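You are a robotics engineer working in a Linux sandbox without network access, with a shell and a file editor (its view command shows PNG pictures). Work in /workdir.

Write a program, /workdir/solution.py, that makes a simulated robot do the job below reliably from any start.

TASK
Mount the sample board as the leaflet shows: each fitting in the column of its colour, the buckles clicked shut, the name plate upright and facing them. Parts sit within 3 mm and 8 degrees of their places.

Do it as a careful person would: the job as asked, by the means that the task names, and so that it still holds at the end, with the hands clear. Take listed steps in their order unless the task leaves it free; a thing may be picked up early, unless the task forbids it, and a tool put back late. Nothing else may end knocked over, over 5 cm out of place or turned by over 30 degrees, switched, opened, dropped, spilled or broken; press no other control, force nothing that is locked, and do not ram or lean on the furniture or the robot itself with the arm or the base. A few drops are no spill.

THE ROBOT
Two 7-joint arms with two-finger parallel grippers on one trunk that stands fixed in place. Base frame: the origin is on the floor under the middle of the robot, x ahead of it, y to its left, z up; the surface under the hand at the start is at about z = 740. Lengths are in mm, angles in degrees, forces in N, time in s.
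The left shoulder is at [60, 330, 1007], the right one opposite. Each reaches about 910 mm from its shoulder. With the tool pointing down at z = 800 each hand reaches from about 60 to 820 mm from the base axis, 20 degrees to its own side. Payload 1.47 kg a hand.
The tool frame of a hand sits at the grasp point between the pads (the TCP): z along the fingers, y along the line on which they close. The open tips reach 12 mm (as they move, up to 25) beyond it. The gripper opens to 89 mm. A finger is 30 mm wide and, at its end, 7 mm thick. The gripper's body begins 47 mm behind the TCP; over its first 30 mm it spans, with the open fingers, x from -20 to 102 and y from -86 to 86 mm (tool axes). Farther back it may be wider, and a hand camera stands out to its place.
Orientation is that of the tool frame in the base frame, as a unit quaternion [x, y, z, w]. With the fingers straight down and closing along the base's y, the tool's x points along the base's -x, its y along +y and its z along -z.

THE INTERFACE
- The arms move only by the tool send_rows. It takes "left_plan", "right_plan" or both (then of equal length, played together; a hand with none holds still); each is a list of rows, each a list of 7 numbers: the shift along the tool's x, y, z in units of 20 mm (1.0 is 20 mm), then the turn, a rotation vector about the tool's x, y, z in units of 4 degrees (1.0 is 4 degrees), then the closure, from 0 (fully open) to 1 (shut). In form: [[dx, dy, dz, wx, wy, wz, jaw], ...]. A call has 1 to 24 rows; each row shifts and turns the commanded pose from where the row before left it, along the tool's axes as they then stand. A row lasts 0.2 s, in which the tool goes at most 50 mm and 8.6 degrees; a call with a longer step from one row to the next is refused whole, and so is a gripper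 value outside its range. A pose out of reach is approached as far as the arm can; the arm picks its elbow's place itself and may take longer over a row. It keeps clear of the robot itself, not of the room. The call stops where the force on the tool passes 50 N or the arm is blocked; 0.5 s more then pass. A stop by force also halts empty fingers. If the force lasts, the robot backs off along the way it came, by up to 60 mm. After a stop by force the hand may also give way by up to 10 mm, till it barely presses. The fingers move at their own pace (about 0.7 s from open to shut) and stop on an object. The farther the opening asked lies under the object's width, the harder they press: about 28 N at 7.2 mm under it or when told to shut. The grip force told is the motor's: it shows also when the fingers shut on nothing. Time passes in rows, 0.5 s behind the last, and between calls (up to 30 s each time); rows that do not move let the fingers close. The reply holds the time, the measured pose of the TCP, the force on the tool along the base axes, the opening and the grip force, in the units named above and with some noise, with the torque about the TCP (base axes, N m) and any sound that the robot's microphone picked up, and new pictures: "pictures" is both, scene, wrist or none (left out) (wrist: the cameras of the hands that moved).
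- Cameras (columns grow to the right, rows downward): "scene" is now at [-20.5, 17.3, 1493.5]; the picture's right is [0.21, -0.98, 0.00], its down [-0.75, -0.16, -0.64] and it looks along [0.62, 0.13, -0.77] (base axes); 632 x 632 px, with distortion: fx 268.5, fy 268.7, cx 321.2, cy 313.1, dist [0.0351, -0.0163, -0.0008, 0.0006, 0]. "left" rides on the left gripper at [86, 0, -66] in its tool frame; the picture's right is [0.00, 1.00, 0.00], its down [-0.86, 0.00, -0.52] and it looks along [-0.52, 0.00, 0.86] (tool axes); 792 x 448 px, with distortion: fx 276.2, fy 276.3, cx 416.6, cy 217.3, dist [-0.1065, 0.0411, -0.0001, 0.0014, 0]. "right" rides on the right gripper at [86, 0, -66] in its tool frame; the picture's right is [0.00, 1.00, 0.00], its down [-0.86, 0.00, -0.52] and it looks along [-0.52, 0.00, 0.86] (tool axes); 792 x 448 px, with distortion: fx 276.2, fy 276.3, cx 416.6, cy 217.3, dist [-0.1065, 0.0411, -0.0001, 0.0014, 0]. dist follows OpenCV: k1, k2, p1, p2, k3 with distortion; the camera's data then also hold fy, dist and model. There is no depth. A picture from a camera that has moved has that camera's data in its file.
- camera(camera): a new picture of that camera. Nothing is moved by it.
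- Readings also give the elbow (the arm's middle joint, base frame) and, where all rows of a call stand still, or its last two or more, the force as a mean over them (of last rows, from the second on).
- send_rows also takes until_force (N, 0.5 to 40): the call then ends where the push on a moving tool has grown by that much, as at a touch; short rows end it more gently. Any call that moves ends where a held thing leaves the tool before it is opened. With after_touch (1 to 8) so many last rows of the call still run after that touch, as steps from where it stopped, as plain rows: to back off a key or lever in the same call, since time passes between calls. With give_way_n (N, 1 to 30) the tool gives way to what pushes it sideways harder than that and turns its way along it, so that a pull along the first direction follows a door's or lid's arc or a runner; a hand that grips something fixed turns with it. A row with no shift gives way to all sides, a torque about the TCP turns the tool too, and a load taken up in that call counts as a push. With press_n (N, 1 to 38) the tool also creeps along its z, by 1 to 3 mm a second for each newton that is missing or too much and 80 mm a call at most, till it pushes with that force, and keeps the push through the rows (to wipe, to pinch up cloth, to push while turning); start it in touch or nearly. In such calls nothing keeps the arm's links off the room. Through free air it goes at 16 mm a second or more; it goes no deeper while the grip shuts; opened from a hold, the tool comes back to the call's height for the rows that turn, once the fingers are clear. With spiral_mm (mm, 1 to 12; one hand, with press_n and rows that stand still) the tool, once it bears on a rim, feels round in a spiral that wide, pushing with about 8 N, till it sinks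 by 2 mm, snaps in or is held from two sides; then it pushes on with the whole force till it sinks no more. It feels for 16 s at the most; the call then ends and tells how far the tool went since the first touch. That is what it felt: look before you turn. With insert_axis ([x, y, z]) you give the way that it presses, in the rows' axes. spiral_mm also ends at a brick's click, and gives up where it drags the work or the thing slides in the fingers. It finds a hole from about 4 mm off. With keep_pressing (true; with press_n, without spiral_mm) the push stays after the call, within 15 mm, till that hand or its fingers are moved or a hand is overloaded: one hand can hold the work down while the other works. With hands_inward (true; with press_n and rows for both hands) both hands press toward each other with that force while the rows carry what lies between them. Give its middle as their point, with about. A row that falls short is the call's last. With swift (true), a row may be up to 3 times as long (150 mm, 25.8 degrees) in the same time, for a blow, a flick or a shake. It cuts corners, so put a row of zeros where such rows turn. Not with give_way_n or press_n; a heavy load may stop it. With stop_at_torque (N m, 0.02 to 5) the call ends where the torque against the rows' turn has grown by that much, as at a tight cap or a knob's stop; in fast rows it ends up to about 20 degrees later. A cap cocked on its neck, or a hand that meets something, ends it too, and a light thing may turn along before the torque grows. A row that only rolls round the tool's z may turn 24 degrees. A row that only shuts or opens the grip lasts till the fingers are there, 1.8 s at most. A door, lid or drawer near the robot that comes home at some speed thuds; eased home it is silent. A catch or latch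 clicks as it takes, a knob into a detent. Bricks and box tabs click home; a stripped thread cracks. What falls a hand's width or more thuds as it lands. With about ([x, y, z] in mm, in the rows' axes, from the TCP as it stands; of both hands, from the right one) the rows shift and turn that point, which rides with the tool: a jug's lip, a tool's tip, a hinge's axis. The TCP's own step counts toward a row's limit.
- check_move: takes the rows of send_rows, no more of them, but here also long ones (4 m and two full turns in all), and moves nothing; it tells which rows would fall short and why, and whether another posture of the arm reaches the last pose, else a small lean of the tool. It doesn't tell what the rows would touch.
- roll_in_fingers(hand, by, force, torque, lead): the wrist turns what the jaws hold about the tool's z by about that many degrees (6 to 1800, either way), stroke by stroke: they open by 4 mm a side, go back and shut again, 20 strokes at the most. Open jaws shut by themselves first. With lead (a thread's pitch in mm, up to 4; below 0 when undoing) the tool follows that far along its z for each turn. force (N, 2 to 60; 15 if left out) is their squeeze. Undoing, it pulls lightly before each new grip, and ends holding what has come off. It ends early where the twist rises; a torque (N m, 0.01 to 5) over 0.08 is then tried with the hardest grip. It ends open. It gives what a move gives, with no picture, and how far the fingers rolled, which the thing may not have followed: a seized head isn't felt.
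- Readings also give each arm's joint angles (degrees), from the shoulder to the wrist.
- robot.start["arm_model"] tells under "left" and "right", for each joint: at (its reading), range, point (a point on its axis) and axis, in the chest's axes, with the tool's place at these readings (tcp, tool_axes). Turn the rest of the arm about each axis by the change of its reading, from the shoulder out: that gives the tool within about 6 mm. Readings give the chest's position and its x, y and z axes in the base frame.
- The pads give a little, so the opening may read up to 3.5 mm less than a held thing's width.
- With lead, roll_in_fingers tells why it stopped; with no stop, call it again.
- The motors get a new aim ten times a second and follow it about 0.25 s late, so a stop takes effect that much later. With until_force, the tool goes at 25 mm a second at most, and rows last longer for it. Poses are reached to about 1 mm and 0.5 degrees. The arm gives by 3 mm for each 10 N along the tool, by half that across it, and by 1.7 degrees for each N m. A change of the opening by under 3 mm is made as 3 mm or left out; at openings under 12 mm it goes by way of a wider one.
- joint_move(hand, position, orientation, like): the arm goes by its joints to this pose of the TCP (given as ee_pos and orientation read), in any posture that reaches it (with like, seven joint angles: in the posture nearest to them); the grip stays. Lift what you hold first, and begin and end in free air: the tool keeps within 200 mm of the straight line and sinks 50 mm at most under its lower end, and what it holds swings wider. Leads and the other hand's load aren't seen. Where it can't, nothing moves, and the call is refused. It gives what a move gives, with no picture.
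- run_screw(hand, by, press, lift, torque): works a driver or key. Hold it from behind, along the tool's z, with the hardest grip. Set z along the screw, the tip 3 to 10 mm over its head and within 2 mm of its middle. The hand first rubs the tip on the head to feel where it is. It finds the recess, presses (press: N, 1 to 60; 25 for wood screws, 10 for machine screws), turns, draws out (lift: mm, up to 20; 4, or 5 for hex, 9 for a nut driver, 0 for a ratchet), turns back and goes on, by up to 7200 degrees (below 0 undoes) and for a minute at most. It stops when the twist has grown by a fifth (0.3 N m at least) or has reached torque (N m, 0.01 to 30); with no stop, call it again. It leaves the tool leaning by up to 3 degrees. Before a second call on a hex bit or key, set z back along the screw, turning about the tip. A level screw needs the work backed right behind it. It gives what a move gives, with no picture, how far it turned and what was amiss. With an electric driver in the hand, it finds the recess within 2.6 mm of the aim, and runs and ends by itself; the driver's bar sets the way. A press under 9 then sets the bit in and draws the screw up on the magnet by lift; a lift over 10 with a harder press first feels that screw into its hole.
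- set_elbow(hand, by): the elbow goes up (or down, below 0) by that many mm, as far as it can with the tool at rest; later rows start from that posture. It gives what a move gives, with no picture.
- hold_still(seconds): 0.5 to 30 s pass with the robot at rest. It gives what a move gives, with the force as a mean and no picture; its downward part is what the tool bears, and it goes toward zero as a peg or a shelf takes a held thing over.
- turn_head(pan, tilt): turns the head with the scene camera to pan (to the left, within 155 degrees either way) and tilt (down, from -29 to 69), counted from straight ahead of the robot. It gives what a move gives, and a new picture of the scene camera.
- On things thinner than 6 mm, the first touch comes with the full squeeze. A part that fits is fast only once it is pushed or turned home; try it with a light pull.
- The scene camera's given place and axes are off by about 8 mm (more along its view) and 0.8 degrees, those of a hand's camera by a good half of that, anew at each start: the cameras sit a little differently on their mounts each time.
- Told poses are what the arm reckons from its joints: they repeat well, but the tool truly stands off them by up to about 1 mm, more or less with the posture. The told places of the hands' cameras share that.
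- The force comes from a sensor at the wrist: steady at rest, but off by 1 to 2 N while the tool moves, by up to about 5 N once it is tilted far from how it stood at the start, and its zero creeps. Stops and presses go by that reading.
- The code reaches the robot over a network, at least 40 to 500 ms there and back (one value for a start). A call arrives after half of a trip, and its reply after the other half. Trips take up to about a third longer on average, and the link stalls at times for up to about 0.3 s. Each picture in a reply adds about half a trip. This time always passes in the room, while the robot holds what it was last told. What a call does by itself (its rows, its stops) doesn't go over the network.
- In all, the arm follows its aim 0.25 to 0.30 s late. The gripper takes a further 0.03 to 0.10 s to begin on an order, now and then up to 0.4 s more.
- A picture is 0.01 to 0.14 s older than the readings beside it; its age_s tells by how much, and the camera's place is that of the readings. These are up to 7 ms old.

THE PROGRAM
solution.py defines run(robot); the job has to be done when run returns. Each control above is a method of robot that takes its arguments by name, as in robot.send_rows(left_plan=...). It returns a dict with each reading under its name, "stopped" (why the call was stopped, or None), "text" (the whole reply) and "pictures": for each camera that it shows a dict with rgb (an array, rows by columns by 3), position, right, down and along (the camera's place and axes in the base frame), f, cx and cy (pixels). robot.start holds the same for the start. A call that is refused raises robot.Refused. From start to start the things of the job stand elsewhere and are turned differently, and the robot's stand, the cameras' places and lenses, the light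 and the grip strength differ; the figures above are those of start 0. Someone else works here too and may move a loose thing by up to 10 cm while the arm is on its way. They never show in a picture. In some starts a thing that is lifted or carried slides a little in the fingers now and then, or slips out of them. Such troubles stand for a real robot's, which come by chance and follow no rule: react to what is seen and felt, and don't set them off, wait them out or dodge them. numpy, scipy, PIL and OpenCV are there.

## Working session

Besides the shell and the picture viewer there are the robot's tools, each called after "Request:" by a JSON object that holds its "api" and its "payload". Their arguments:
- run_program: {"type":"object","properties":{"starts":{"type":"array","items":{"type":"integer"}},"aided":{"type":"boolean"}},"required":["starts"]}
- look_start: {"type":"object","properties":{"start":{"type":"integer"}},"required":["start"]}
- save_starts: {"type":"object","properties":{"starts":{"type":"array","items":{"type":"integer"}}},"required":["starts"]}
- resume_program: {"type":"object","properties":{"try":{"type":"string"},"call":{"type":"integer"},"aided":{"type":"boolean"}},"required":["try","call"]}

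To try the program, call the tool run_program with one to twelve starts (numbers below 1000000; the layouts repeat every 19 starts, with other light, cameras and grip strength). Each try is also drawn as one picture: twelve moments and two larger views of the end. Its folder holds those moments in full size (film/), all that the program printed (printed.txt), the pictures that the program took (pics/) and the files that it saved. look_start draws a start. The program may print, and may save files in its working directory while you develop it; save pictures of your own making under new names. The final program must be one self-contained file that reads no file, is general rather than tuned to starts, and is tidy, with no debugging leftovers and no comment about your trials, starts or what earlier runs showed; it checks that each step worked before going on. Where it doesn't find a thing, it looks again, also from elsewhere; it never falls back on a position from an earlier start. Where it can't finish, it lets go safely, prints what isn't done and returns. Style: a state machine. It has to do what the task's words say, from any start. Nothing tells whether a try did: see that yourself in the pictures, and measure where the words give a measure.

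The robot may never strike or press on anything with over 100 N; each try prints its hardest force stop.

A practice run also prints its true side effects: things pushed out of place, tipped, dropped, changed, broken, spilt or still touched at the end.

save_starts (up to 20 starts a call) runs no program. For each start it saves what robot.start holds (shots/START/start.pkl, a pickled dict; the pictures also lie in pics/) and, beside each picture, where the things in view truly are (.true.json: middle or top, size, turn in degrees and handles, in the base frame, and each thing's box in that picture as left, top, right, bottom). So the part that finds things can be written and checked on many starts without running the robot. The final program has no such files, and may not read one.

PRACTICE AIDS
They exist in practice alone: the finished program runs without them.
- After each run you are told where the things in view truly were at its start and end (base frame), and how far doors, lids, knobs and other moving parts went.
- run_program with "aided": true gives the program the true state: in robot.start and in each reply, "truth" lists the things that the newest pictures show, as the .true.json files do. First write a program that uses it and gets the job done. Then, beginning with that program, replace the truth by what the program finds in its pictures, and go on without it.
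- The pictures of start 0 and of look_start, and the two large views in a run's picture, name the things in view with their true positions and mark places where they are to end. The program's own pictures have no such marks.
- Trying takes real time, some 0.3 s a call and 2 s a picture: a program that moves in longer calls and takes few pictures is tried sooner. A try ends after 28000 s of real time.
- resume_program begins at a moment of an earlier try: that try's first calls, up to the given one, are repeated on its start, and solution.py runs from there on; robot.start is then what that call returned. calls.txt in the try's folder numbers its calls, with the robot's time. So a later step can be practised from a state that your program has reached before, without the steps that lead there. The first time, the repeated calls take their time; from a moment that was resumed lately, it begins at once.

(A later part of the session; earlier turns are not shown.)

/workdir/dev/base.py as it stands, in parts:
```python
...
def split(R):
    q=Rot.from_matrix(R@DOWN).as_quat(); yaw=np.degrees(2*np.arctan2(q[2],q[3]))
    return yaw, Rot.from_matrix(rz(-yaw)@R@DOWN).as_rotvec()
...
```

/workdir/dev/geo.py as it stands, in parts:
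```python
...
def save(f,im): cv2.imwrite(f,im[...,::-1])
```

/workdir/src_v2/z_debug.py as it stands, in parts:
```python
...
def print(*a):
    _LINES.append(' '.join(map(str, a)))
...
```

Request:
{"api": "run_program", "payload": {"starts": [730,719,728,731,727,725]}}

```text
start 730: the program ran to its end; ended at 1864 s after 964 calls; force stops 0; side effects: none; picture: runs/049_start730/film.png
truly, at the start (base frame, mm): orange buckle housing middle [284.0, 395.0, 746.0], turned -100.0 degrees; orange strap slider middle [551.0, 508.0, 744.0], turned 176.0 degrees; orange strap ring middle [460.0, 282.0, 744.0], turned -21.0 degrees; orange barrel lock middle [644.0, -84.0, 755.0], turned 8.0 degrees; orange cord end middle [275.0, 33.0, 749.0], turned 156.0 degrees; purple buckle housing middle [462.0, -182.0, 746.0], turned -87.0 degrees; purple strap slider middle [268.0, 259.0, 744.0], turned 84.0 degrees; purple strap ring middle [465.0, 385.0, 744.0], turned -13.0 degrees; purple barrel lock middle [259.0, -49.0, 755.0], turned 98.0 degrees; purple cord end middle [272.0, -198.0, 749.0], turned 131.0 degrees; white buckle housing middle [286.0, 464.0, 746.0], turned -111.0 degrees; white strap slider middle [326.0, -341.0, 744.0], turned 108.0 degrees; white strap ring middle [599.0, 315.0, 744.0], turned 90.0 degrees; white barrel lock middle [276.0, -361.0, 755.0], turned -15.0 degrees; white cord end middle [353.0, 412.0, 749.0], turned -147.0 degrees; name plate middle [580.0, -185.0, 756.0], turned -64.0 degrees
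truly, at the end (base frame, mm): orange buckle housing middle [284.0, 395.0, 746.0], turned -100.0 degrees; orange strap slider middle [444.0, 166.0, 760.0], turned 90.0 degrees; orange strap ring middle [485.0, 166.0, 760.0], turned -89.0 degrees; orange barrel lock middle [530.0, 187.0, 771.0], turned 91.0 degrees; orange cord end middle [530.0, 143.0, 765.0], turned 90.0 degrees; purple buckle housing middle [462.0, -182.0, 746.0], turned -87.0 degrees; purple strap slider middle [444.0, 70.0, 760.0], turned -90.0 degrees; purple strap ring middle [486.0, 70.0, 760.0], turned -90.0 degrees; purple barrel lock middle [530.0, 92.0, 771.0], turned 93.0 degrees; purple cord end middle [530.0, 48.0, 765.0], turned 42.0 degrees; white buckle housing middle [286.0, 464.0, 746.0], turned -111.0 degrees; white strap slider middle [445.0, -25.0, 760.0], turned -90.0 degrees; white strap ring middle [486.0, -24.0, 760.0], turned -90.0 degrees; white barrel lock middle [530.0, -3.0, 771.0], turned 94.0 degrees; white cord end middle [530.0, -47.0, 765.0], turned 101.0 degrees; name plate middle [558.0, 71.0, 773.0], turned -90.0 degrees
unmounted: ['white buckle housing', 'purple buckle housing', 'orange buckle housing', 'white buckle prong', 'purple buckle prong', 'orange buckle prong'] snaps 0

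start 719: the program ran to its end; ended at 1541 s after 800 calls; force stops 0; side effects: none; picture: runs/049_start719/film.png
truly, at the start (base frame, mm): orange buckle housing middle [422.0, 330.0, 746.0], turned -72.0 degrees; orange strap slider middle [424.0, 391.0, 744.0], turned -63.0 degrees; orange strap ring middle [268.0, 219.0, 744.0], turned 115.0 degrees; orange barrel lock middle [543.0, -261.0, 755.0], turned 47.0 degrees; orange cord end middle [454.0, -288.0, 749.0], turned 64.0 degrees; purple buckle housing middle [491.0, -195.0, 746.0], turned -79.0 degrees; purple strap slider middle [472.0, 240.0, 744.0], turned -144.0 degrees; purple strap ring middle [581.0, 235.0, 744.0], turned -53.0 degrees; purple barrel lock middle [272.0, -114.0, 755.0], turned 146.0 degrees; purple cord end middle [578.0, -170.0, 749.0], turned -103.0 degrees; white buckle housing middle [338.0, 370.0, 746.0], turned -111.0 degrees; white strap slider middle [375.0, -362.0, 744.0], turned -33.0 degrees; white strap ring middle [532.0, 335.0, 744.0], turned -64.0 degrees; white barrel lock middle [506.0, -420.0, 755.0], turned 13.0 degrees; white cord end middle [427.0, 498.0, 749.0], turned 54.0 degrees; name plate middle [332.0, -472.0, 756.0], turned -1.0 degrees
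truly, at the end (base frame, mm): orange buckle housing middle [422.0, 330.0, 746.0], turned -72.0 degrees; orange strap slider middle [424.0, 391.0, 744.0], turned -63.0 degrees; orange barrel lock middle [530.0, 138.0, 771.0], turned -88.0 degrees; orange cord end middle [530.0, 94.0, 765.0], turned 25.0 degrees; purple buckle housing middle [491.0, -195.0, 746.0], turned -79.0 degrees; purple strap slider middle [472.0, 240.0, 744.0], turned -144.0 degrees; purple strap ring middle [486.0, 21.0, 760.0], turned -89.0 degrees; purple barrel lock middle [529.0, 42.0, 771.0], turned 91.0 degrees; purple cord end middle [530.0, -2.0, 765.0], turned 169.0 degrees; white buckle housing middle [338.0, 370.0, 746.0], turned -111.0 degrees; white strap slider middle [375.0, -362.0, 744.0], turned -33.0 degrees; white strap ring middle [487.0, -75.0, 760.0], turned -90.0 degrees; white barrel lock middle [530.0, -52.0, 771.0], turned 95.0 degrees; white cord end middle [530.0, -97.0, 765.0], turned 28.0 degrees; name plate middle [558.0, 21.0, 773.0], turned -90.0 degrees; orange buckle prong middle [610.0, -342.0, 746.0], turned -124.0 degrees
unmounted: ['orange strap ring', 'white strap slider', 'purple strap slider', 'orange strap slider', 'white buckle housing', 'purple buckle housing', 'orange buckle housing', 'white buckle prong', 'purple buckle prong', 'orange buckle prong'] snaps 0

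start 728: the program ran to its end; ended at 1237 s after 710 calls; force stops 0; side effects: none; picture: runs/049_start728/film.png
truly, at the start (base frame, mm): orange buckle housing middle [502.0, 478.0, 746.0], turned -87.0 degrees; orange strap slider middle [503.0, 307.0, 744.0], turned 22.0 degrees; orange strap ring middle [288.0, 600.0, 744.0], turned -122.0 degrees; orange barrel lock middle [288.0, -68.0, 755.0], turned -169.0 degrees; orange cord end middle [626.0, 24.0, 749.0], turned 55.0 degrees; purple buckle housing middle [487.0, -74.0, 746.0], turned -94.0 degrees; purple strap slider middle [656.0, 422.0, 744.0], turned -158.0 degrees; purple strap ring middle [416.0, 579.0, 744.0], turned -155.0 degrees; purple barrel lock middle [522.0, -142.0, 755.0], turned 97.0 degrees; purple cord end middle [255.0, 18.0, 749.0], turned -52.0 degrees; white buckle housing middle [312.0, 414.0, 746.0], turned -140.0 degrees; white strap slider middle [302.0, -251.0, 744.0], turned 107.0 degrees; white strap ring middle [492.0, 370.0, 744.0], turned -125.0 degrees; white barrel lock middle [362.0, -245.0, 755.0], turned -25.0 degrees; white cord end middle [450.0, 434.0, 749.0], turned 92.0 degrees; name plate middle [445.0, -170.0, 756.0], turned 80.0 degrees
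truly, at the end (base frame, mm): orange buckle housing middle [502.0, 478.0, 746.0], turned -87.0 degrees; orange strap slider middle [444.0, 215.0, 760.0], turned 90.0 degrees; orange strap ring middle [485.0, 216.0, 760.0], turned -90.0 degrees; orange barrel lock middle [530.0, 237.0, 771.0], turned 92.0 degrees; orange cord end middle [530.0, 193.0, 765.0], turned 79.0 degrees; purple buckle housing middle [487.0, -74.0, 746.0], turned -94.0 degrees; purple strap slider middle [444.0, 120.0, 760.0], turned 90.0 degrees; purple strap ring middle [486.0, 120.0, 760.0], turned -90.0 degrees; purple barrel lock middle [530.0, 142.0, 771.0], turned -90.0 degrees; purple cord end middle [530.0, 98.0, 765.0], turned -68.0 degrees; white buckle housing middle [312.0, 414.0, 746.0], turned -140.0 degrees; white strap slider middle [444.0, 25.0, 760.0], turned -90.0 degrees; white strap ring middle [487.0, 26.0, 760.0], turned -90.0 degrees; white barrel lock middle [531.0, 47.0, 771.0], turned 90.0 degrees; white cord end middle [530.0, 3.0, 765.0], turned 75.0 degrees; name plate middle [558.0, 120.0, 773.0], turned -90.0 degrees
unmounted: ['white buckle housing', 'purple buckle housing', 'orange buckle housing', 'white buckle prong', 'purple buckle prong', 'orange buckle prong'] snaps 0

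start 731: the program ran to its end; ended at 353 s after 159 calls; force stops 0; side effects: none; picture: runs/049_start731/film.png
truly, at the start (base frame, mm): orange buckle housing middle [501.0, 436.0, 746.0], turned -81.0 degrees; orange strap slider middle [541.0, 374.0, 744.0], turned 80.0 degrees; orange strap ring middle [344.0, 527.0, 744.0], turned -101.0 degrees; orange barrel lock middle [366.0, -376.0, 755.0], turned -84.0 degrees; orange cord end middle [371.0, -226.0, 749.0], turned -28.0 degrees; purple buckle housing middle [548.0, -230.0, 746.0], turned -129.0 degrees; purple strap slider middle [473.0, 376.0, 744.0], turned -3.0 degrees; purple strap ring middle [527.0, 249.0, 744.0], turned 116.0 degrees; purple barrel lock middle [603.0, -344.0, 755.0], turned -127.0 degrees; purple cord end middle [351.0, -177.0, 749.0], turned 177.0 degrees; white buckle housing middle [372.0, 371.0, 746.0], turned -124.0 degrees; white strap slider middle [425.0, -478.0, 744.0], turned -45.0 degrees; white strap ring middle [534.0, 306.0, 744.0], turned 176.0 degrees; white barrel lock middle [502.0, -360.0, 755.0], turned -89.0 degrees; white cord end middle [305.0, 290.0, 749.0], turned 114.0 degrees; name plate middle [443.0, -176.0, 756.0], turned 165.0 degrees
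truly, at the end (base frame, mm): orange buckle housing middle [501.0, 436.0, 746.0], turned -81.0 degrees; orange strap slider middle [541.0, 374.0, 744.0], turned 80.0 degrees; orange strap ring middle [344.0, 527.0, 744.0], turned -101.0 degrees; orange barrel lock middle [366.0, -376.0, 755.0], turned -84.0 degrees; orange cord end middle [371.0, -226.0, 749.0], turned -28.0 degrees; purple buckle housing middle [548.0, -230.0, 746.0], turned -129.0 degrees; purple strap slider middle [473.0, 376.0, 744.0], turned -3.0 degrees; purple strap ring middle [527.0, 249.0, 744.0], turned 116.0 degrees; purple barrel lock middle [603.0, -344.0, 755.0], turned -127.0 degrees; purple cord end middle [351.0, -177.0, 749.0], turned 177.0 degrees; white buckle housing middle [372.0, 371.0, 746.0], turned -124.0 degrees; white strap slider middle [425.0, -478.0, 744.0], turned -45.0 degrees; white strap ring middle [534.0, 306.0, 744.0], turned 176.0 degrees; white barrel lock middle [502.0, -360.0, 755.0], turned -89.0 degrees; white cord end middle [305.0, 290.0, 749.0], turned 114.0 degrees; name plate middle [385.0, 191.0, 745.0], turned 6.0 degrees
unmounted: ['name plate', 'white barrel lock', 'purple barrel lock', 'orange barrel lock', 'white cord end', 'purple cord end', 'orange cord end', 'white strap ring', 'purple strap ring', 'orange strap ring', 'white strap slider', 'purple strap slider', 'orange strap slider', 'white buckle housing', 'purple buckle housing', 'orange buckle housing', 'white buckle prong', 'purple buckle prong', 'orange buckle prong'] snaps 0

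start 727: the program ran to its end; ended at 1553 s after 891 calls; force stops 0; side effects: none; picture: runs/049_start727/film.png
truly, at the start (base frame, mm): orange buckle housing middle [499.0, 286.0, 746.0], turned -74.0 degrees; orange strap slider middle [713.0, 331.0, 744.0], turned -107.0 degrees; orange strap ring middle [468.0, 147.0, 744.0], turned 91.0 degrees; orange barrel lock middle [568.0, -382.0, 755.0], turned 63.0 degrees; orange cord end middle [302.0, -314.0, 749.0], turned -136.0 degrees; purple buckle housing middle [564.0, -278.0, 746.0], turned -68.0 degrees; purple strap slider middle [336.0, 260.0, 744.0], turned -174.0 degrees; purple strap ring middle [313.0, 212.0, 744.0], turned 8.0 degrees; purple barrel lock middle [353.0, -394.0, 755.0], turned -9.0 degrees; purple cord end middle [488.0, -375.0, 749.0], turned -8.0 degrees; white buckle housing middle [387.0, 327.0, 746.0], turned -99.0 degrees; white strap slider middle [517.0, -517.0, 744.0], turned -142.0 degrees; white strap ring middle [527.0, 223.0, 744.0], turned 155.0 degrees; white barrel lock middle [476.0, -331.0, 755.0], turned -123.0 degrees; white cord end middle [407.0, 259.0, 749.0], turned 32.0 degrees; name plate middle [645.0, -423.0, 756.0], turned 120.0 degrees
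truly, at the end (base frame, mm): orange buckle housing middle [499.0, 286.0, 746.0], turned -74.0 degrees; orange strap slider middle [494.0, 15.0, 760.0], turned 90.0 degrees; orange strap ring middle [534.0, 16.0, 760.0], turned -90.0 degrees; orange barrel lock middle [580.0, 38.0, 771.0], turned -91.0 degrees; orange cord end middle [580.0, -7.0, 765.0], turned 122.0 degrees; purple buckle housing middle [564.0, -278.0, 746.0], turned -68.0 degrees; purple strap slider middle [494.0, -80.0, 760.0], turned 90.0 degrees; purple strap ring middle [536.0, -79.0, 760.0], turned -90.0 degrees; purple barrel lock middle [580.0, -57.0, 771.0], turned -89.0 degrees; purple cord end middle [580.0, -101.0, 765.0], turned -34.0 degrees; white buckle housing middle [387.0, 327.0, 746.0], turned -99.0 degrees; white strap slider middle [494.0, -175.0, 760.0], turned -90.0 degrees; white strap ring middle [536.0, -176.0, 760.0], turned -90.0 degrees; white barrel lock middle [579.0, -153.0, 771.0], turned -90.0 degrees; white cord end middle [580.0, -197.0, 765.0], turned 108.0 degrees; name plate middle [608.0, -80.0, 773.0], turned -90.0 degrees
unmounted: ['white buckle housing', 'purple buckle housing', 'orange buckle housing', 'white buckle prong', 'purple buckle prong', 'orange buckle prong'] snaps 0

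start 725: the program ran to its end; ended at 2052 s after 927 calls; force stops 0; side effects: none; picture: runs/049_start725/film.png
truly, at the start (base frame, mm): orange buckle housing middle [594.0, 296.0, 746.0], turned -117.0 degrees; orange strap slider middle [514.0, 393.0, 744.0], turned 155.0 degrees; orange strap ring middle [553.0, 235.0, 744.0], turned -101.0 degrees; orange barrel lock middle [384.0, -487.0, 755.0], turned -22.0 degrees; orange cord end middle [788.0, -341.0, 749.0], turned -52.0 degrees; purple buckle housing middle [576.0, -188.0, 746.0], turned -84.0 degrees; purple strap slider middle [431.0, 510.0, 744.0], turned 88.0 degrees; purple strap ring middle [712.0, 409.0, 744.0], turned 103.0 degrees; purple barrel lock middle [637.0, -448.0, 755.0], turned -127.0 degrees; purple cord end middle [375.0, -87.0, 749.0], turned -165.0 degrees; white buckle housing middle [412.0, 363.0, 746.0], turned -106.0 degrees; white strap slider middle [399.0, -362.0, 744.0], turned 83.0 degrees; white strap ring middle [360.0, 104.0, 744.0], turned 87.0 degrees; white barrel lock middle [492.0, -373.0, 755.0], turned 45.0 degrees; white cord end middle [717.0, 342.0, 749.0], turned -79.0 degrees; name plate middle [625.0, -277.0, 756.0], turned 42.0 degrees
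truly, at the end (base frame, mm): orange buckle housing middle [594.0, 296.0, 746.0], turned -117.0 degrees; orange strap slider middle [514.0, 393.0, 744.0], turned 155.0 degrees; orange strap ring middle [553.0, 235.0, 744.0], turned -101.0 degrees; orange barrel lock middle [630.0, 137.0, 771.0], turned 91.0 degrees; orange cord end middle [630.0, 93.0, 765.0], turned -106.0 degrees; purple buckle housing middle [576.0, -189.0, 746.0], turned -85.0 degrees; purple strap slider middle [431.0, 510.0, 744.0], turned 88.0 degrees; purple strap ring middle [684.0, 137.0, 744.0], turned -91.0 degrees; purple barrel lock middle [630.0, 42.0, 771.0], turned 92.0 degrees; purple cord end middle [630.0, -2.0, 765.0], turned -59.0 degrees; white buckle housing middle [412.0, 363.0, 746.0], turned -106.0 degrees; white strap slider middle [399.0, -362.0, 744.0], turned 83.0 degrees; white strap ring middle [587.0, -75.0, 760.0], turned -90.0 degrees; white barrel lock middle [630.0, -53.0, 771.0], turned 89.0 degrees; white cord end middle [630.0, -97.0, 765.0], turned 177.0 degrees; name plate middle [658.0, 20.0, 773.0], turned -90.0 degrees
unmounted: ['purple strap ring', 'orange strap ring', 'white strap slider', 'purple strap slider', 'orange strap slider', 'white buckle housing', 'purple buckle housing', 'orange buckle housing', 'white buckle prong', 'purple buckle prong', 'orange buckle prong'] snaps 0
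```

```bash
cd /workdir && for d in runs/049_*; do echo $d inj $(grep -c INJECTED $d/log.txt) drags $(grep -c "^    drag " $d/log.txt) dragstates $(grep -c "] t=.* drag " $d/log.txt); done; for s in 731 719 725; do echo == $s; f=runs/049_start$s/log.txt; n=$(grep -n INJECTED $f | tail -1 | cut -d: -f1); tail -n +$n $f | grep -v "^    board\|^    track\|ripple" | cut -c1-165 | head -36; done
```

```text
runs/049_start719 inj 10 drags 1 dragstates 1
runs/049_start725 inj 9 drags 1 dragstates 1
runs/049_start727 inj 13 drags 1 dragstates 1
runs/049_start728 inj 13 drags 0 dragstates 0
runs/049_start730 inj 13 drags 1 dragstates 1
runs/049_start731 inj 1 drags 5 dragstates 6
== 731
INJECTED name plate [398.   180.9  822.19] 2.427853558874627 board
[71-76] t=154 cpu=0.0 carry name plate left J=[22, -4, 2, 149, 0, 35, -9]
The name plate slipped out of the fingers.
[76-76] t=154 cpu=0.0 dropped name plate left J=[22, -4, 2, 149, 0, 35, -9]
    pinned name plate [398.16 199.47 748.  ] 0.948 3173.434 [406.36 184.77 744.97 -62.41  57.14  79.25]
[76-84] t=169 cpu=5.3 search name plate left J=[19, -13, 1, 150, 0, 43, 120]
[84-84] t=169 cpu=0.8 approach name plate left J=[19, -13, 1, 150, 0, 43, 120]
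    drag left [390.1  209.63 781.64 177.27  31.26   0.  ] [-24.43  -8.89   0.  ]
    touch [ 0.2  -0.23 -0.24  0.25 -0.07  0.04] [ 0.4 -0.1  0.5]
    press [ 0.4  -0.33 -0.44  0.13 -0.09  0.04] [0.5 0.1 2.3]
    dragged [-25.2   -8.83  -1.34   0.25  -0.07   0.04] [ 0.4 -0.1  0. ]
[84-91] t=190 cpu=0.1 drag name plate left J=[23, -8, 0, 157, 0, 31, 43]
    pinned name plate [379.87 191.5  748.  ] 0.935 2764.009 [390.41 176.76 744.74 -74.04  66.54  73.43]
[91-99] t=204 cpu=4.5 search name plate left J=[16, -9, 4, 146, 1, 43, 39]
[99-99] t=204 cpu=0.7 approach name plate left J=[16, -9, 4, 146, 1, 43, 39]
    drag left [373.3  192.71 774.12 180.    -0.     0.  ] [-26.   0.   0.]
    touch [ 0.1  -0.41  0.28  0.    0.   -0.11] [ 0.4 -0.2 -0.2]
    press [ 0.2  -0.41  0.28  0.    0.   -0.11] [-0.3  0.1  2.7]
    dragged [-25.9   -0.51   0.48  -0.11   0.    -0.11] [1.1 0.1 2.8]
[99-106] t=222 cpu=0.1 drag name plate left J=[20, -9, 6, 160, 2, 30, 24]
    pinned name plate [358.71 194.73 748.  ] 0.946 2921.922 [364.29 176.84 744.88 -73.76  65.98  73.82]
[106-114] t=237 cpu=5.3 search name plate left J=[19, -22, 2, 158, 1, 44, 140]
[114-114] t=237 cpu=0.7 approach name plate left J=[19, -22, 2, 158, 1, 44, 140]
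    drag left [377.98 192.73 774.42   0.   180.     0.  ] [26.  0.  0.]
    touch [-0.28  0.07  0.37  0.    0.   -0.23] [ 0.3 -0.4  0.3]
    press [-0.18  0.07  0.37  0.    0.   -0.23] [-0.2 -0.2  2.6]
    dragged [25.82 -0.73 -0.03  0.11  0.   -0.23] [-0.6 -0.4  3.2]
[114-121] t=261 cpu=0.1 drag name plate left J=[24, 0, -2, 149, 0, 30, -158]
    pinned name plate [387.97 195.99 748.  ] 0.946 3080.422 [389.65 176.44 745.19 -74.63  67.4   73.17]
[121-129] t=274 cpu=4.4 search name plate left J=[17, -15, 1, 152, 1, 43, 118]
[129-129] t=274 cpu=0.7 approach name plate left J=[17, -15, 1, 152, 1, 43, 118]
    drag left [372.56 192.46 774.66 180.    -0.     0.  ] [-26.   0.   0.]
    touch [ 0.34 -0.26  0.03  0.23 -0.    0.23] [ 0.6 -0.3  0.4]
    press [ 0.44 -0.36  0.03  0.11 -0.    0.23] [-0.2  0.3  3. ]
    dragged [-25.46  -0.46  -0.17   0.11  -0.     0.23] [0.9 0.2 3.6]
[129-136] t=294 cpu=0.1 drag name plate left J=[24, -9, 2, 160, 0, 30, 26]
== 719
INJECTED orange strap ring [566.7   44.5  815.28] 6.159127294859113 board
[586-591] t=1028 cpu=0.0 carry orange strap ring left J=[32, 31, -2, 100, 2, 49, 129]
The orange strap ring slipped out of the fingers.
[591-591] t=1028 cpu=0.0 dropped orange strap ring left J=[32, 31, -2, 100, 2, 49, 129]
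    pinned orange strap ring [584.29  38.39 748.  ] 0.341 188.633 [577.51  37.86 745.37  -4.06  24.85 -58.65]
    pinned orange strap ring [583.68  37.33 748.  ] 0.395 114.398 [576.97  37.94 744.82 -13.27  22.04 -59.83]
[591-659] t=1162 cpu=11.0 search orange strap ring left J=[-16, -43, 0, 156, 0, 67, -160]
    pinned orange strap ring [583.53  38.17 748.  ] 0.391 175.263 [576.22  37.82 745.15  -2.52  23.93 -59.77]
    pinned orange strap ring [583.04  36.99 748.  ] 0.377 114.921 [575.84  37.92 745.69 -15.14  25.2  -59.44]
[659-722] t=1308 cpu=9.2 search orange strap ring left J=[-16, 55, -2, 37, 2, 88, -36]
    pinned orange strap ring [583.94  38.27 748.  ] 0.293 191.615 [577.23  37.99 745.36  -4.95  25.47 -60.27]
    pinned orange strap ring [583.36  37.19 748.  ] 0.345 118.356 [577.01  38.08 744.77 -11.22  21.86 -63.27]
[722-799] t=1536 cpu=10.9 search orange strap ring left J=[-16, -43, 0, 156, 0, 68, -160]
[799-800] t=1541 cpu=0.0 finish orange strap ring left J=[-16, -43, 0, 156, 0, 68, -160]
== 725
INJECTED purple strap ring [703.1  139.3  800.68] 6.269877352870131 leaflet
[604-609] t=1229 cpu=0.0 carry purple strap ring left J=[15, 51, 3, 70, -3, 60, -146]
The purple strap ring slipped out of the fingers.
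[609-609] t=1229 cpu=0.0 dropped purple strap ring left J=[15, 51, 3, 70, -3, 60, -146]
    pinned purple strap ring [687.1  136.67 748.  ] 0.835 244.013 [684.45 137.04 739.58  -0.2   -2.53  -0.05]
[609-621] t=1248 cpu=3.7 search purple strap ring left J=[15, 49, -1, 63, 1, 68, 73]
[621-625] t=1264 cpu=0.7 approach purple strap ring right J=[40, 65, 2, 41, -17, 59, -133]
    plan mounts cost 34.269 gripyaw 0 pitch -20 open 53.0 facing 0.0 None
    pinned purple strap ring [682.62 137.36 748.  ] 0.791 149.383 [683.37 136.59 739.06  -0.21  -1.47  -0.39]
    pinned purple strap ring [683.09 140.45 748.  ] 0.81 230.074 [684.41 137.09 739.52   0.13  -2.61   0.05]
[625-643] t=1306 cpu=6.5 search purple strap ring right J=[-13, -43, -3, 156, -2, 67, -158]
[643-647] t=1323 cpu=0.7 approach purple strap ring right J=[40, 66, 2, 40, -17, 59, -133]
    plan mounts cost 34.255 gripyaw 0 pitch -20 open 53.0 facing 0.0 None
    pinned purple strap ring [682.63 137.47 748.  ] 0.781 146.372 [683.46 136.68 738.8   -0.17  -2.21   0.01]
    pinned purple strap ring [687.19 136.63 748.  ] 0.807 232.25 [684.11 136.91 739.47   0.12  -2.06  -0.76]
[647-665] t=1365 cpu=6.1 search purple strap ring right J=[-13, -43, -3, 156, -2, 67, -158]
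[665-669] t=1380 cpu=0.7 approach purple strap ring right J=[39, 66, 2, 41, -17, 59, -132]
    plan mounts cost 34.864 gripyaw 0 pitch -20 open 53.0 facing 0.0 None
    pinned purple strap ring [682.5  137.29 748.  ] 0.791 145.071 [683.18 136.44 739.37  -0.43  -0.29  -0.36]
    pinned purple strap ring [686.97 137.13 748.  ] 0.81 232.962 [684.27 137.21 739.48   0.37  -1.78  -0.33]
[669-687] t=1422 cpu=6.4 search purple strap ring right J=[-13, -43, -3, 156, -2, 67, -159]
[687-691] t=1437 cpu=0.7 approach purple strap ring right J=[40, 66, 2, 40, -16, 60, -133]
    plan mounts cost 34.512 gripyaw 0 pitch -20 open 53.0 facing 0.0 None
    pinned purple strap ring [682.43 137.35 748.  ] 0.789 140.534 [683.4  136.64 739.3   -0.38  -2.88   0.  ]
    pinned purple strap ring [687.12 136.73 748.  ] 0.815 236.271 [684.14 137.06 739.45  -0.14  -2.26   0.16]
[691-709] t=1482 cpu=6.3 search purple strap ring right J=[-13, -43, -3, 156, -2, 67, -158]
[709-713] t=1498 cpu=0.7 approach purple strap ring right J=[40, 65, 1, 42, -16, 59, -133]
    plan mounts cost 34.386 gripyaw 0 pitch -20 open 53.0 facing 0.0 None
    pinned purple strap ring [682.78 137.49 748.  ] 0.787 137.269 [683.38 136.67 738.61   0.31  -1.71   0.29]
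    pinned purple strap ring [687.31 136.84 748.  ] 0.818 238.804 [684.31 137.2  739.35  -0.17  -2.8    0.29]
[713-731] t=1541 cpu=6.5 search purple strap ring right J=[-13, -43, -2, 156, -2, 67, -158]
[731-735] t=1556 cpu=0.7 approach purple strap ring right J=[40, 66, 2, 41, -16, 59, -134]
    plan mounts cost 34.329 gripyaw 0 pitch -20 open 53.0 facing 0.0 None
    pinned purple strap ring [682.85 137.52 748.  ] 0.791 140.889 [683.52 136.59 738.59   0.14  -1.36  -0.04]
    pinned purple strap ring [687.24 137.24 748.  ] 0.805 235.936 [684.24 137.24 739.42   0.72  -1.78  -0.11]
[735-753] t=1600 cpu=6.5 search purple strap ring right J=[-13, -43, -2, 156, -2, 67, -158]
```

```bash
cd /workdir && cat dev/lg.py | head -30; python - <<'E'
import pickle,glob
from PIL import Image
import numpy as np
def pics(s,calls):
    L=pickle.load(open(f'runs/049_start{s}/log.pkl','rb')); fs=sorted(glob.glob(f'runs/049_start{s}/pics/*_left.png')+glob.glob(f'runs/049_start{s}/pics/*_right.png'),key=lambda f:int(f.split('/')[-1].split('_')[0]))
    V=L['views']; fs=fs[-len(V):]
    return [fs[i] for i,v in enumerate(V) if calls[0]<=v['call']<=calls[1]]
a=pics(731,(91,99))[:2]+pics(719,(591,603))[:3]+pics(725,(621,625))[:1]
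print(a)
ims=[Image.open(f) for f in a]; W,H=ims[0].size
o=Image.new('RGB',(2*W,3*H))
for i,m in enumerate(ims): o.paste(m,((i%2)*W,(i//2)*H))
o.save('v/a.png')
E
grep -A6 "^\[609-621\]" runs/049_start725/log.txt | cut -c1-150
```

```text
import sys,glob,json,pickle,time
exec(''.join(open(f).read() for f in sorted(glob.glob('/workdir/src/[a-g]_*.py'))))
np.set_printoptions(precision=2,suppress=True,linewidth=200)
def note(*a): print(*a)
def rundir(n):
    n=str(n); r,_,s=n.partition('.')
    return glob.glob(f'/workdir/runs/{int(r):03d}_start'+(s or '*'))[0]
def loadlog(n):
    L=pickle.load(open(rundir(n)+'/log.pkl','rb'))
    fs=[f[:-4] for f in glob.glob(rundir(n)+'/pics/*.png') if '/000_' not in f and 'scene' not in f]
    fs.sort(key=lambda f:int(f.split('/')[-1].split('_')[0]))
    for e,f in zip(L['views'],fs[max(0,len(fs)-len(L['views'])):]): e['file']=f
    return L
def getview(e):
    b=e['file']
    p=json.load(open(b+'.json')); p['rgb']=cv2.imread(b+'.png')[...,::-1]
    return View(p,e['pose'] if 'pose' in e else e['told']@e['mount'],e['tool'],e['opening'])
W0=World(); PART={p.name:p for p in W0.parts}
def truth(e,name):
    t=[t for t in e['truth'] or [] if t['name']==name]
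    return (t[0]['centre'],t[0].get('yaw'),t[0].get('tilt')) if t else None
def overlay(v,things,c,half=60,z=3,label=''):
    c=np.clip(np.array(c).astype(int),half,v.size-half); box=np.r_[c-half,c+half]
    big=cv2.resize(crop(v.rgb,box),None,fx=z,fy=z,interpolation=cv2.INTER_CUBIC)
    v2=View.__new__(View); v2.__dict__.update(v.__dict__); v2.focal=v.focal*z; v2.centre=(v.centre+.5)*z-.5
    for (S,P),col in zip(things,[(0,255,255),(255,0,0),(0,255,0),(255,255,0)]):
        s=paint(v2,S,P,box*z,1)[...,:3]@np.float32([1,.6,.3]); e=cv2.Laplacian(s,cv2.CV_32F)<-0.2
        big[e]=big[e]*0.45+np.array(col)*0.55
    big=np.ascontiguousarray(np.clip(big,0,255).astype(np.uint8)); cv2.putText(big,label,(2,12),0,0.45,(255,255,0),1)
    return big
['runs/049_start731/pics/119_left.png', 'runs/049_start731/pics/122_left.png', 'runs/049_start719/pics/649_left.png', 'runs/049_start719/pics/651_left.png', 'runs/049_start719/pics/653_left.png', 'runs/049_start725/pics/680_left.png']
[609-621] t=1248 cpu=3.7 search purple strap ring left J=[15, 49, -1, 63, 1, 68, 73]
    track purple strap ring [-0.94  0.11  0.    0.    0.    1.04] 0.664 0.489
[621-625] t=1264 cpu=0.7 approach purple strap ring right J=[40, 65, 2, 41, -17, 59, -133]
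    plan mounts cost 34.269 gripyaw 0 pitch -20 open 53.0 facing 0.0 None
    pinned purple strap ring [682.62 137.36 748.  ] 0.791 149.383 [683.37 136.59 739.06  -0.21  -1.47  -0.39]
    pinned purple strap ring [683.09 140.45 748.  ] 0.81 230.074 [684.41 137.09 739.52   0.13  -2.61   0.05]
[625-643] t=1306 cpu=6.5 search purple strap ring right J=[-13, -43, -3, 156, -2, 67, -158]
```

View /workdir/v/a.png

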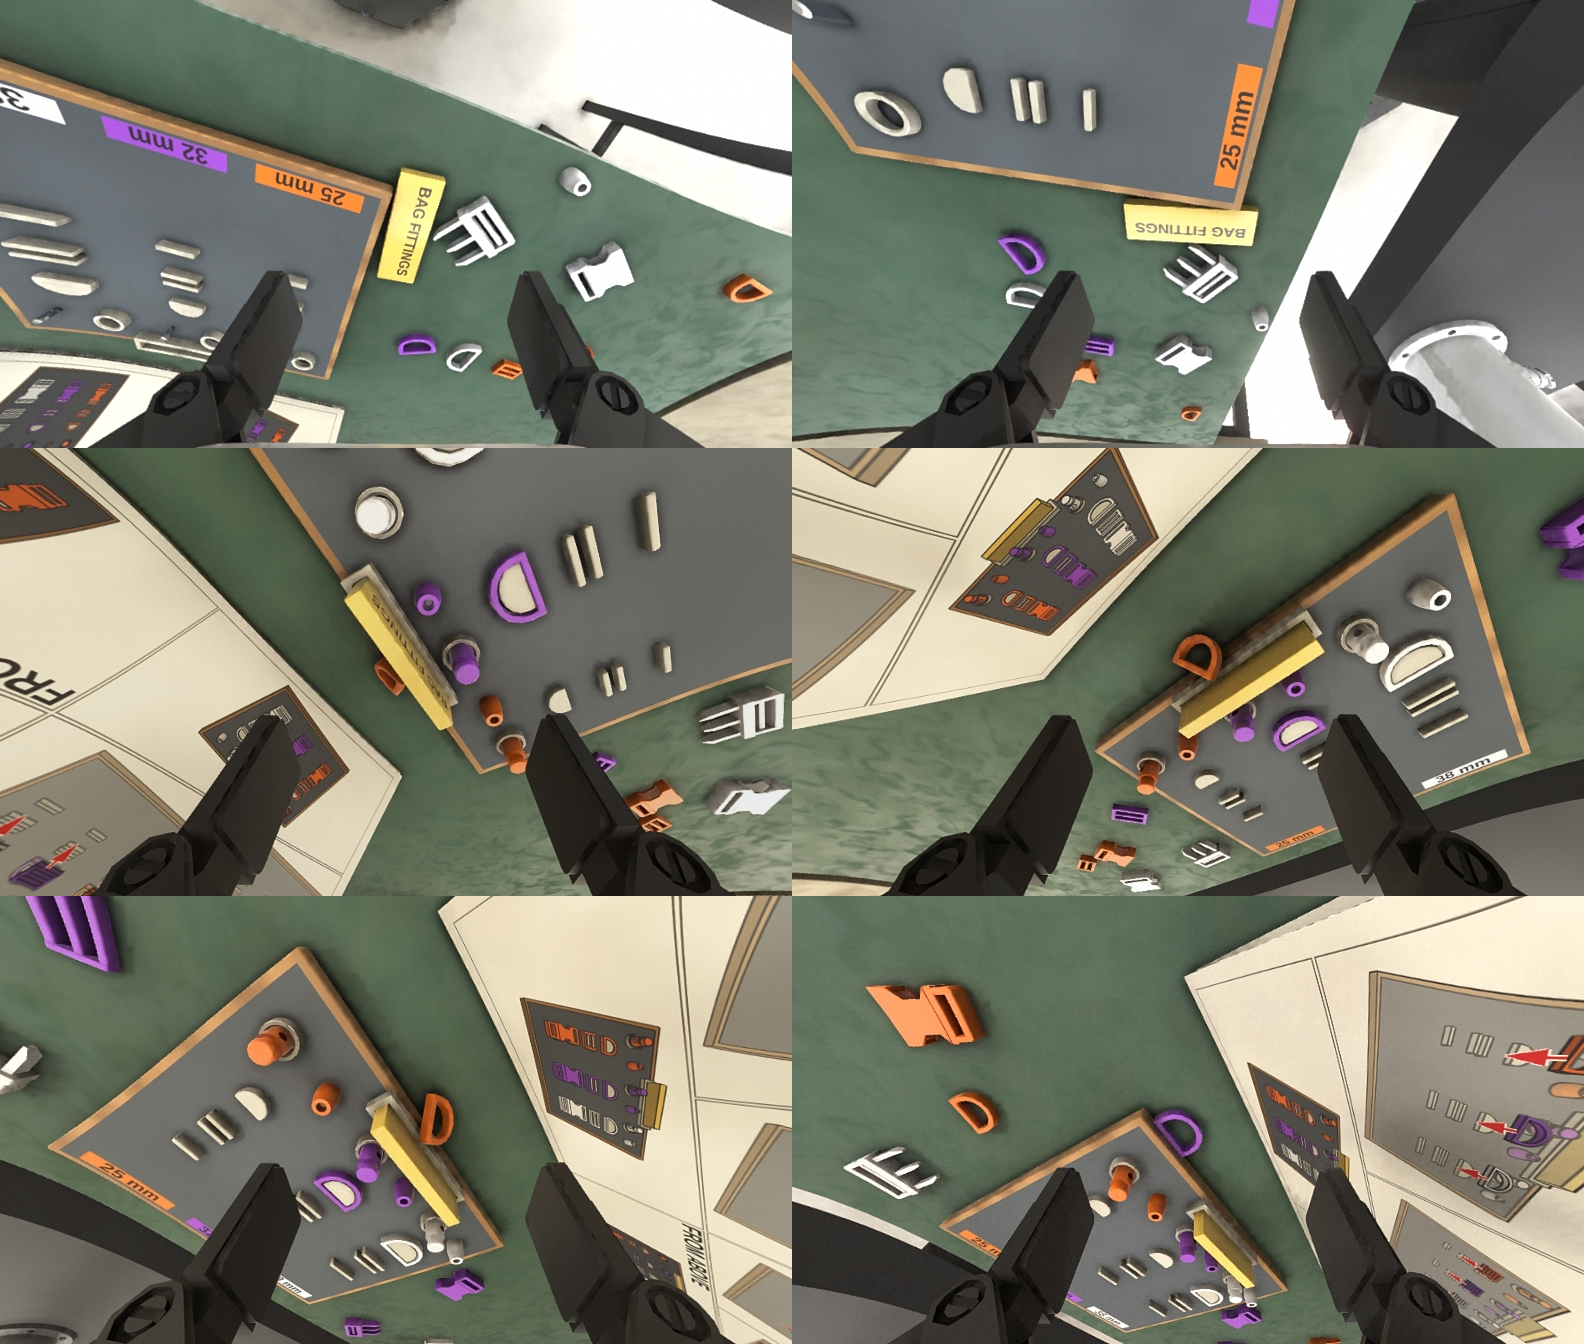

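```bash
cd /workdir && sed -n 1,215p src/c_find.py; grep -n "^def paint" -A50 src/b_vision.py; grep -n "^BOARD_PIECES" -B12 -A12 src/a_shapes.py
```

```text
# ---------------------------------------------------------------- finding the board

def board_drawing(yaw, scale):
    """The board from above in rough colours, rows along x and columns along y, and its mask."""
    half = int(norm(BOARD_HALF) * scale) + 8
    canvas = np.zeros((2 * half + 1, 2 * half + 1, 3), np.float32) + np.float32(MAT_COLOUR)
    paints = {'white': (215, 215, 215), 'purple': (150, 85, 180), 'orange': (205, 115, 60)}
    layers = [(BOARD_OUTLINE, (170, 125, 85)), (FIELD_OUTLINE, (100, 103, 112))]
    layers += [(label_outline(colour), paints[colour]) for colour in COLUMNS]
    layers += [(outline, (180, 178, 170)) for outline, _, _ in holder_outlines()]
    for outline, colour in layers:
        pixels = outline @ frame(yaw=yaw)[:2, :2].T * scale + half
        cv2.fillPoly(canvas, [np.rint(pixels[:, ::-1] * 8).astype(np.int32)], colour, shift=3)
    edge = int(np.max(np.abs(frame(yaw=yaw)[:2, :2]) @ BOARD_HALF) * scale) + 5
    return canvas[half - edge:half + edge + 1, half - edge:half + edge + 1]


def contrasts(rgb):
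    """Colour differences and brightness, without their slow changes."""
    r, g, b = cv2.split(np.log(rgb + 20))
    image = cv2.GaussianBlur(np.dstack([2 * (r - g), 2 * (b - g), 0.5 * g]), (0, 0), 1.0)
    return image - cv2.GaussianBlur(image, (0, 0), 8)


def spot_board(view, z, centre, reach, yaws, scale=0.4):
    """The board's rough pose within reach of centre, and how well it matches."""
    steps = np.arange(-reach - 210, reach + 210, 1 / scale)
    x, y = np.meshgrid(steps + centre[0], steps + centre[1], indexing='ij')
    pixels = view.project(np.dstack([x, y, np.full_like(x, z)])).astype(np.float32)
    plan = cv2.remap(cv2.GaussianBlur(view.rgb, (0, 0), 0.8), pixels, None, cv2.INTER_LINEAR)
    seen = cv2.remap((~view.hand_mask(12)).astype(np.uint8), pixels, None, cv2.INTER_NEAREST) > 0
    plan[~seen] = MAT_COLOUR
    plan = contrasts(plan) * ~grown(~seen, 2)[..., None]
    plan += np.random.default_rng(0).normal(0, 0.01, plan.shape).astype(np.float32)
    best = (None, 0.0)
    for yaw in yaws:
        drawing = contrasts(board_drawing(yaw, scale))
        _, score, _, corner = cv2.minMaxLoc(cv2.matchTemplate(plan, drawing, cv2.TM_CCORR_NORMED))
        if score > best[1]:
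            row, column = corner[1] + len(drawing) // 2, corner[0] + len(drawing) // 2
            best = (frame(x[row, column], y[row, column], z, yaw), score)
    return best


def edge_samples(outline, z, outward, channel, spacing):
    """Rows of point, normal from bright to dark, and the channel that shows the edge."""
    rows = []
    for a, b in zip(outline, np.roll(outline, -1, 0)):
        length = norm(b - a)
        count = max(1, int(length / spacing))
        normal = outward * np.array([b[1] - a[1], a[0] - b[0]]) / length
        rows += [(*(a + (b - a) * (i + 0.5) / count), z, *normal, 0, channel) for i in range(count)]
    return rows


def board_edges():
    rows = edge_samples(FIELD_OUTLINE, 0, -1, 1, 6)
    for colour in COLUMNS:
        rows += edge_samples(label_outline(colour), 0, 1, 2, 5)
    for outline, holes, height in holder_outlines():
        if height < 10:
            rows += edge_samples(outline, height, 1, 0, 4)
            for hole in holes:
                rows += edge_samples(hole, height, -1, 0, 4)
    rows = np.array(rows)
    return rows[:, :3], rows[:, 3:6], rows[:, 6].astype(int)


BOARD_EDGES = board_edges()


def find_edges(view, channels, points, normals, kinds, reach, swell):
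    """The nearest strong edge across each sample: its pixel, its normal and whether there is one."""
    pixels = view.project(points)
    along = view.project(points + np.cross((0, 0, 0.1), normals)) - pixels
    across = along[:, ::-1] * (1, -1) / (norm(along, axis=1)[:, None] + 1e-9)
    across *= np.sign(((view.project(points + 0.1 * normals) - pixels) * across).sum(1))[:, None]
    pixels += across * swell[kinds, None]
    offsets = np.arange(-reach - 1.5, reach + 1.51, 0.25)
    line = pixels[:, None] + across[:, None] * offsets[:, None]
    layer = np.broadcast_to(kinds[:, None], line.shape[:2])
    profile = map_coordinates(channels, [layer, line[..., 1], line[..., 0]], order=1, mode='nearest')
    fall = -4 * gaussian_filter1d(profile, 2, axis=1, order=1, mode='nearest')
    peak = np.argmax(fall[:, 6:-6], 1) + 6
    a, b, c = (fall[np.arange(len(peak)), peak + k] for k in (-1, 0, 1))
    offset = offsets[peak] + 0.25 * np.clip(0.5 * (a - c) / (a - 2 * b + c - 1e-9), -1, 1)
    return pixels + across * offset[:, None], across, (b > 5) & (b >= a) & (b >= c)


def fit_board(view, board, hidden, reaches, doubt):
    """The board's pose as this view has it, and the share of its visible edges that agree.
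    doubt: how far (mm, degrees) the camera may stand off its pose. The unknowns are the camera's
    twist and, for each channel, by how many pixels bright things look swollen."""
    points, normals, kinds = BOARD_EDGES
    free = ~hidden
    free[:4], free[-4:], free[:, :25], free[:, -25:] = False, False, False, False
    shown = view.lookup(free, apply(board, points), False)
    if shown.sum() < 40:
        return board, 0.0
    points, normals = apply(board, points[shown]), normals[shown] @ board[:3, :3].T
    kinds = kinds[shown]
    rgb = view.rgb
    channels = np.stack([rgb.mean(2), rgb[..., 0] - rgb[..., 2], 2 * rgb.max(2) - rgb.min(2)])
    start, unknowns = view.pose, np.zeros(9)
    prior = 1 / np.repeat((*doubt, 0.7), 3) ** 2

    def misses(trial):
        view.pose = start @ from_twist(trial[:6])
        return ((view.project(points) - found) * across).sum(1) + trial[6:][kinds]

    for reach in reaches:
        view.pose = start @ from_twist(unknowns[:6])
        found, across, good = find_edges(view, channels, points, normals, kinds, reach, unknowns[6:])
        slopes = np.stack([(misses(unknowns + step) - misses(unknowns)) * 1e3
                           for step in np.eye(9) * 1e-3], 1)
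        scale = max(0.3, reach / 6)
        for _ in range(4):
            miss = misses(unknowns)
            weight = good * 0.1 / (scale ** 2 + miss ** 2)
            unknowns = unknowns - np.linalg.solve(slopes.T @ (slopes * weight[:, None]) + np.diag(prior),
                                                  slopes.T @ (weight * miss) + prior * unknowns)
    share = np.mean(good & (np.abs(misses(unknowns)) < 0.6))
    corrected, view.pose = view.pose, start
    return start @ inv(corrected) @ board, share


def first_fit(view, board):
    """Like fit_board, for a camera that may stand well off its pose, most of all along its view."""
    fits = []
    for nearer in (0, 8, -8, 16, -16, 24, -24):
        yaws = heading(board) + np.arange(-4, 5, 2)
        rough, _ = spot_board(view, board[2, 3] + nearer, board[:2, 3], 40, yaws, 0.7)
        fits.append(fit_board(view, rough, view.hand_mask(25), (14, 10, 7, 4, 2.5, 1.5), (15, 1.0)))
        if fits[-1][1] > 0.7:
            break
    return max(fits, key=lambda fit: fit[1])


def solve_camera(sightings, camera, board):
    """The camera's pose on the tool and the board's pose, from first guesses of both and several
    (tool's pose, board in the camera's frame). The board is level and keeps its height."""
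    def unpack(x):
        return camera @ from_twist(x[:6]), nudged(board, np.array([x[6], x[7], 0, 0, 0, x[8]]))

    def misses(x):
        mount, at = unpack(x)
        noise = np.repeat((0.4, 0.08), 3)
        rows = [to_twist(inv(tool @ mount) @ at @ inv(seen)) / noise for tool, seen in sightings]
        return np.concatenate(rows + [x[:6] / np.repeat((10.0, 1.0), 3)])

    result = least_squares(misses, np.zeros(9), loss='soft_l1')
    note('camera', result.x, np.sqrt(np.mean(result.fun ** 2)), len(sightings))
    return unpack(result.x)


# ---------------------------------------------------------------- finding the parts

class Blob:
    """A patch of one colour in a view."""

    def __init__(self, view, colour, labels, index, stats):
        left, top, width, height, self.area = stats
        self.view, self.colour = view, colour
        self.box = np.r_[np.maximum((left - 13, top - 13), 0),
                         np.minimum((left + width + 13, top + height + 13), view.size)]
        self.mask = crop(labels, self.box) == index
        self.centre = np.array([left + (width - 1) / 2, top + (height - 1) / 2])
        self.span = np.hypot(width, height)
        self.rim = grown(self.mask, 6) & ~grown(self.mask, 3)
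        self._image = None

    @property
    def image(self):
        """The patch's colour feature with everything else around it levelled out."""
        if self._image is None:
            image = feature(self.view, self.colour, self.box)
            level = np.median(image[self.rim])
            self._image = np.float32(grown(self.mask, 3) * np.maximum(image - level, 0))
        return self._image

    def match(self, shape, pose, slack=5):
        """How well the shape matches, and its pose after the best shift of up to slack pixels."""
        box = self.box + (slack, slack, -slack, -slack)
        drawing = shaded(paint(self.view, shape, pose, box, 2), self.colour)
        drawing = cv2.GaussianBlur(drawing, (0, 0), 1.0)
        if drawing.std() < 1e-3:
            return 0.0, pose
        _, score, _, corner = cv2.minMaxLoc(
            cv2.matchTemplate(self.image, drawing, cv2.TM_CCOEFF_NORMED))
        middle = apply(pose, shape.middle)
        moved = self.view.at_height(self.view.project(middle) + corner - slack, middle[2])[0]
        return score, shifted(pose, moved - middle)


def find_blobs(view, ignore):
    """Whole patches in the parts' colours that lie on the mat or the board."""
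    classes, blobs = view.classes, []
    hand = view.hand_mask(4)
    ground = classes['mat'] | classes['field'] | ignore
    for colour in FEATURES:
        mask = cv2.morphologyEx((classes[colour] & ~ignore).astype(np.uint8), cv2.MORPH_CLOSE,
                                np.ones((3, 3), np.uint8))
        count, labels, stats, _ = cv2.connectedComponentsWithStats(mask)
        for index in range(1, count):
            left, top, width, height, area = stats[index]
            if area < 30 or max(width, height) > 330 or min(left, top) < 2 \
                    or np.any(np.array([left + width, top + height]) > view.size - 2):
                continue
            blob = Blob(view, colour, labels, index, stats[index])
            if not crop(hand, blob.box)[blob.mask].any() \
                    and crop(ground, blob.box)[blob.rim].mean() > 0.55:
                blobs.append(blob)
    return blobs
123:def paint(view, shape, pose, box, fine=3):
124-    """Draws a shape into a box (left, top, right, bottom) of the view. The channels tell how
125-    much of each pixel is top, wall and inside, and which way the wall faces."""
126-    eye = (view.pose[:3, 3] - pose[:3, 3]) @ pose[:3, :3]
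127-    sight = eye - shape.centres
128-    front = np.flatnonzero(np.einsum('ij,ij->i', sight, shape.normals) > 0)
129-    nearness = np.where(shape.caps, -np.einsum('ij,ij->i', sight, shape.normals),
130-                        -norm(sight, axis=1))
131-    order = np.lexsort((nearness[front], shape.caps[front],
132-                        -norm(eye - shape.group_centres[front], axis=1)))
133-    normals = shape.normals @ pose[:3, :3].T
134-    across = np.cross(pose[:3, :3] @ eye, (0, 0, 1))
135-    up = np.clip(normals[:, 2], 0, 1)
136-    outer = ~shape.inner
137-    colours = np.c_[up * outer, (1 - up) * outer, shape.inner,
138-                    0.5 + 0.5 * outer * (normals @ across) / (norm(across) + 1e-9)] * 254
139-    pixels = view.project(apply(pose, shape.points)) - box[:2]
140-    pixels = np.rint(((pixels + 0.5) * fine - 0.5) * 16).astype(np.int32)
141-    width, height = box[2] - box[0], box[3] - box[1]
142-    canvas = np.zeros((height * fine, width * fine, 4), np.uint8)
143-    canvas[..., 3] = 127
144-    colours = colours.tolist()
145-    for i in front[order]:
146-        cv2.fillPoly(canvas, [pixels[loop] for loop in shape.loops[i]], colours[i], shift=4)
147-    canvas = cv2.resize(canvas, (width, height), interpolation=cv2.INTER_AREA)
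148-    return (canvas.astype(np.float32) - np.float32([0, 0, 0, 127])) / 254
149-
150-
151-def box_around(view, points, margin):
152-    pixels = view.project(points)
153-    low = np.clip(np.floor(pixels.min(0)) - margin, 0, view.size - 2)
154-    high = np.clip(np.ceil(pixels.max(0)) + margin + 1, low + 2, view.size)
155-    return np.r_[low, high].astype(int)
156-
157-
158-def crop(image, box):
159-    return image[box[1]:box[3], box[0]:box[2]]
160-
161-
162-def shaded(layers, colour):
163-    """A likely look of painted layers: a bright top, dimmer walls and a dark inside."""
164-    return layers[..., :3] @ np.float32((1, 0.25, 0) if colour == 'white' else (1, 0.55, 0.2))
165-
166-
167-def feature(view, colour, box):
168-    return crop(view.rgb, box) @ np.float32(FEATURES[colour])
169-
170-
171-def regress(design, target, weight):
172-    """The weighted least-squares factors of the design's columns."""
173-    weighted = design * weight[:, None]
288-    return shape.done()
289-
290-
291-def slab(outline, z0, z1):
292-    """A flat body, its sides cut into short pieces so that they can bend with a lens."""
293-    pieces = np.linspace(outline, np.roll(outline, -1, 0), 10, endpoint=False, axis=1)
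294-    return Shape().prism(pieces.reshape(-1, 2), z0, z1).done()
295-
296-
297-HOLDERS = holders_shape()
298-BOARD_OUTLINE = rectangle(*np.outer(BOARD_HALF, (-1, 1)).ravel())
299-FIELD_OUTLINE = rectangle(*np.outer(FIELD_HALF, (-1, 1)).ravel())
300:BOARD_PIECES = ([(slab(BOARD_OUTLINE, -BOARD_THICKNESS, 0), 'orange')]
301-                + [(slab(FIELD_OUTLINE, -0.1, 0), 'field')]
302-                + [(slab(label_outline(colour), 0, 0.1), colour) for colour in COLUMNS]
303-                + [(HOLDERS, 'white')])  # from the bottom up, with the colours they pass for
304-
305-
306-# ---------------------------------------------------------------- the gripper
307-
308-JAW_SPAN = 88.8
309-CAMERA_AT = (86.0, 0.0, -66.0)
310-
311-
312-def tip_depth(opening):
```

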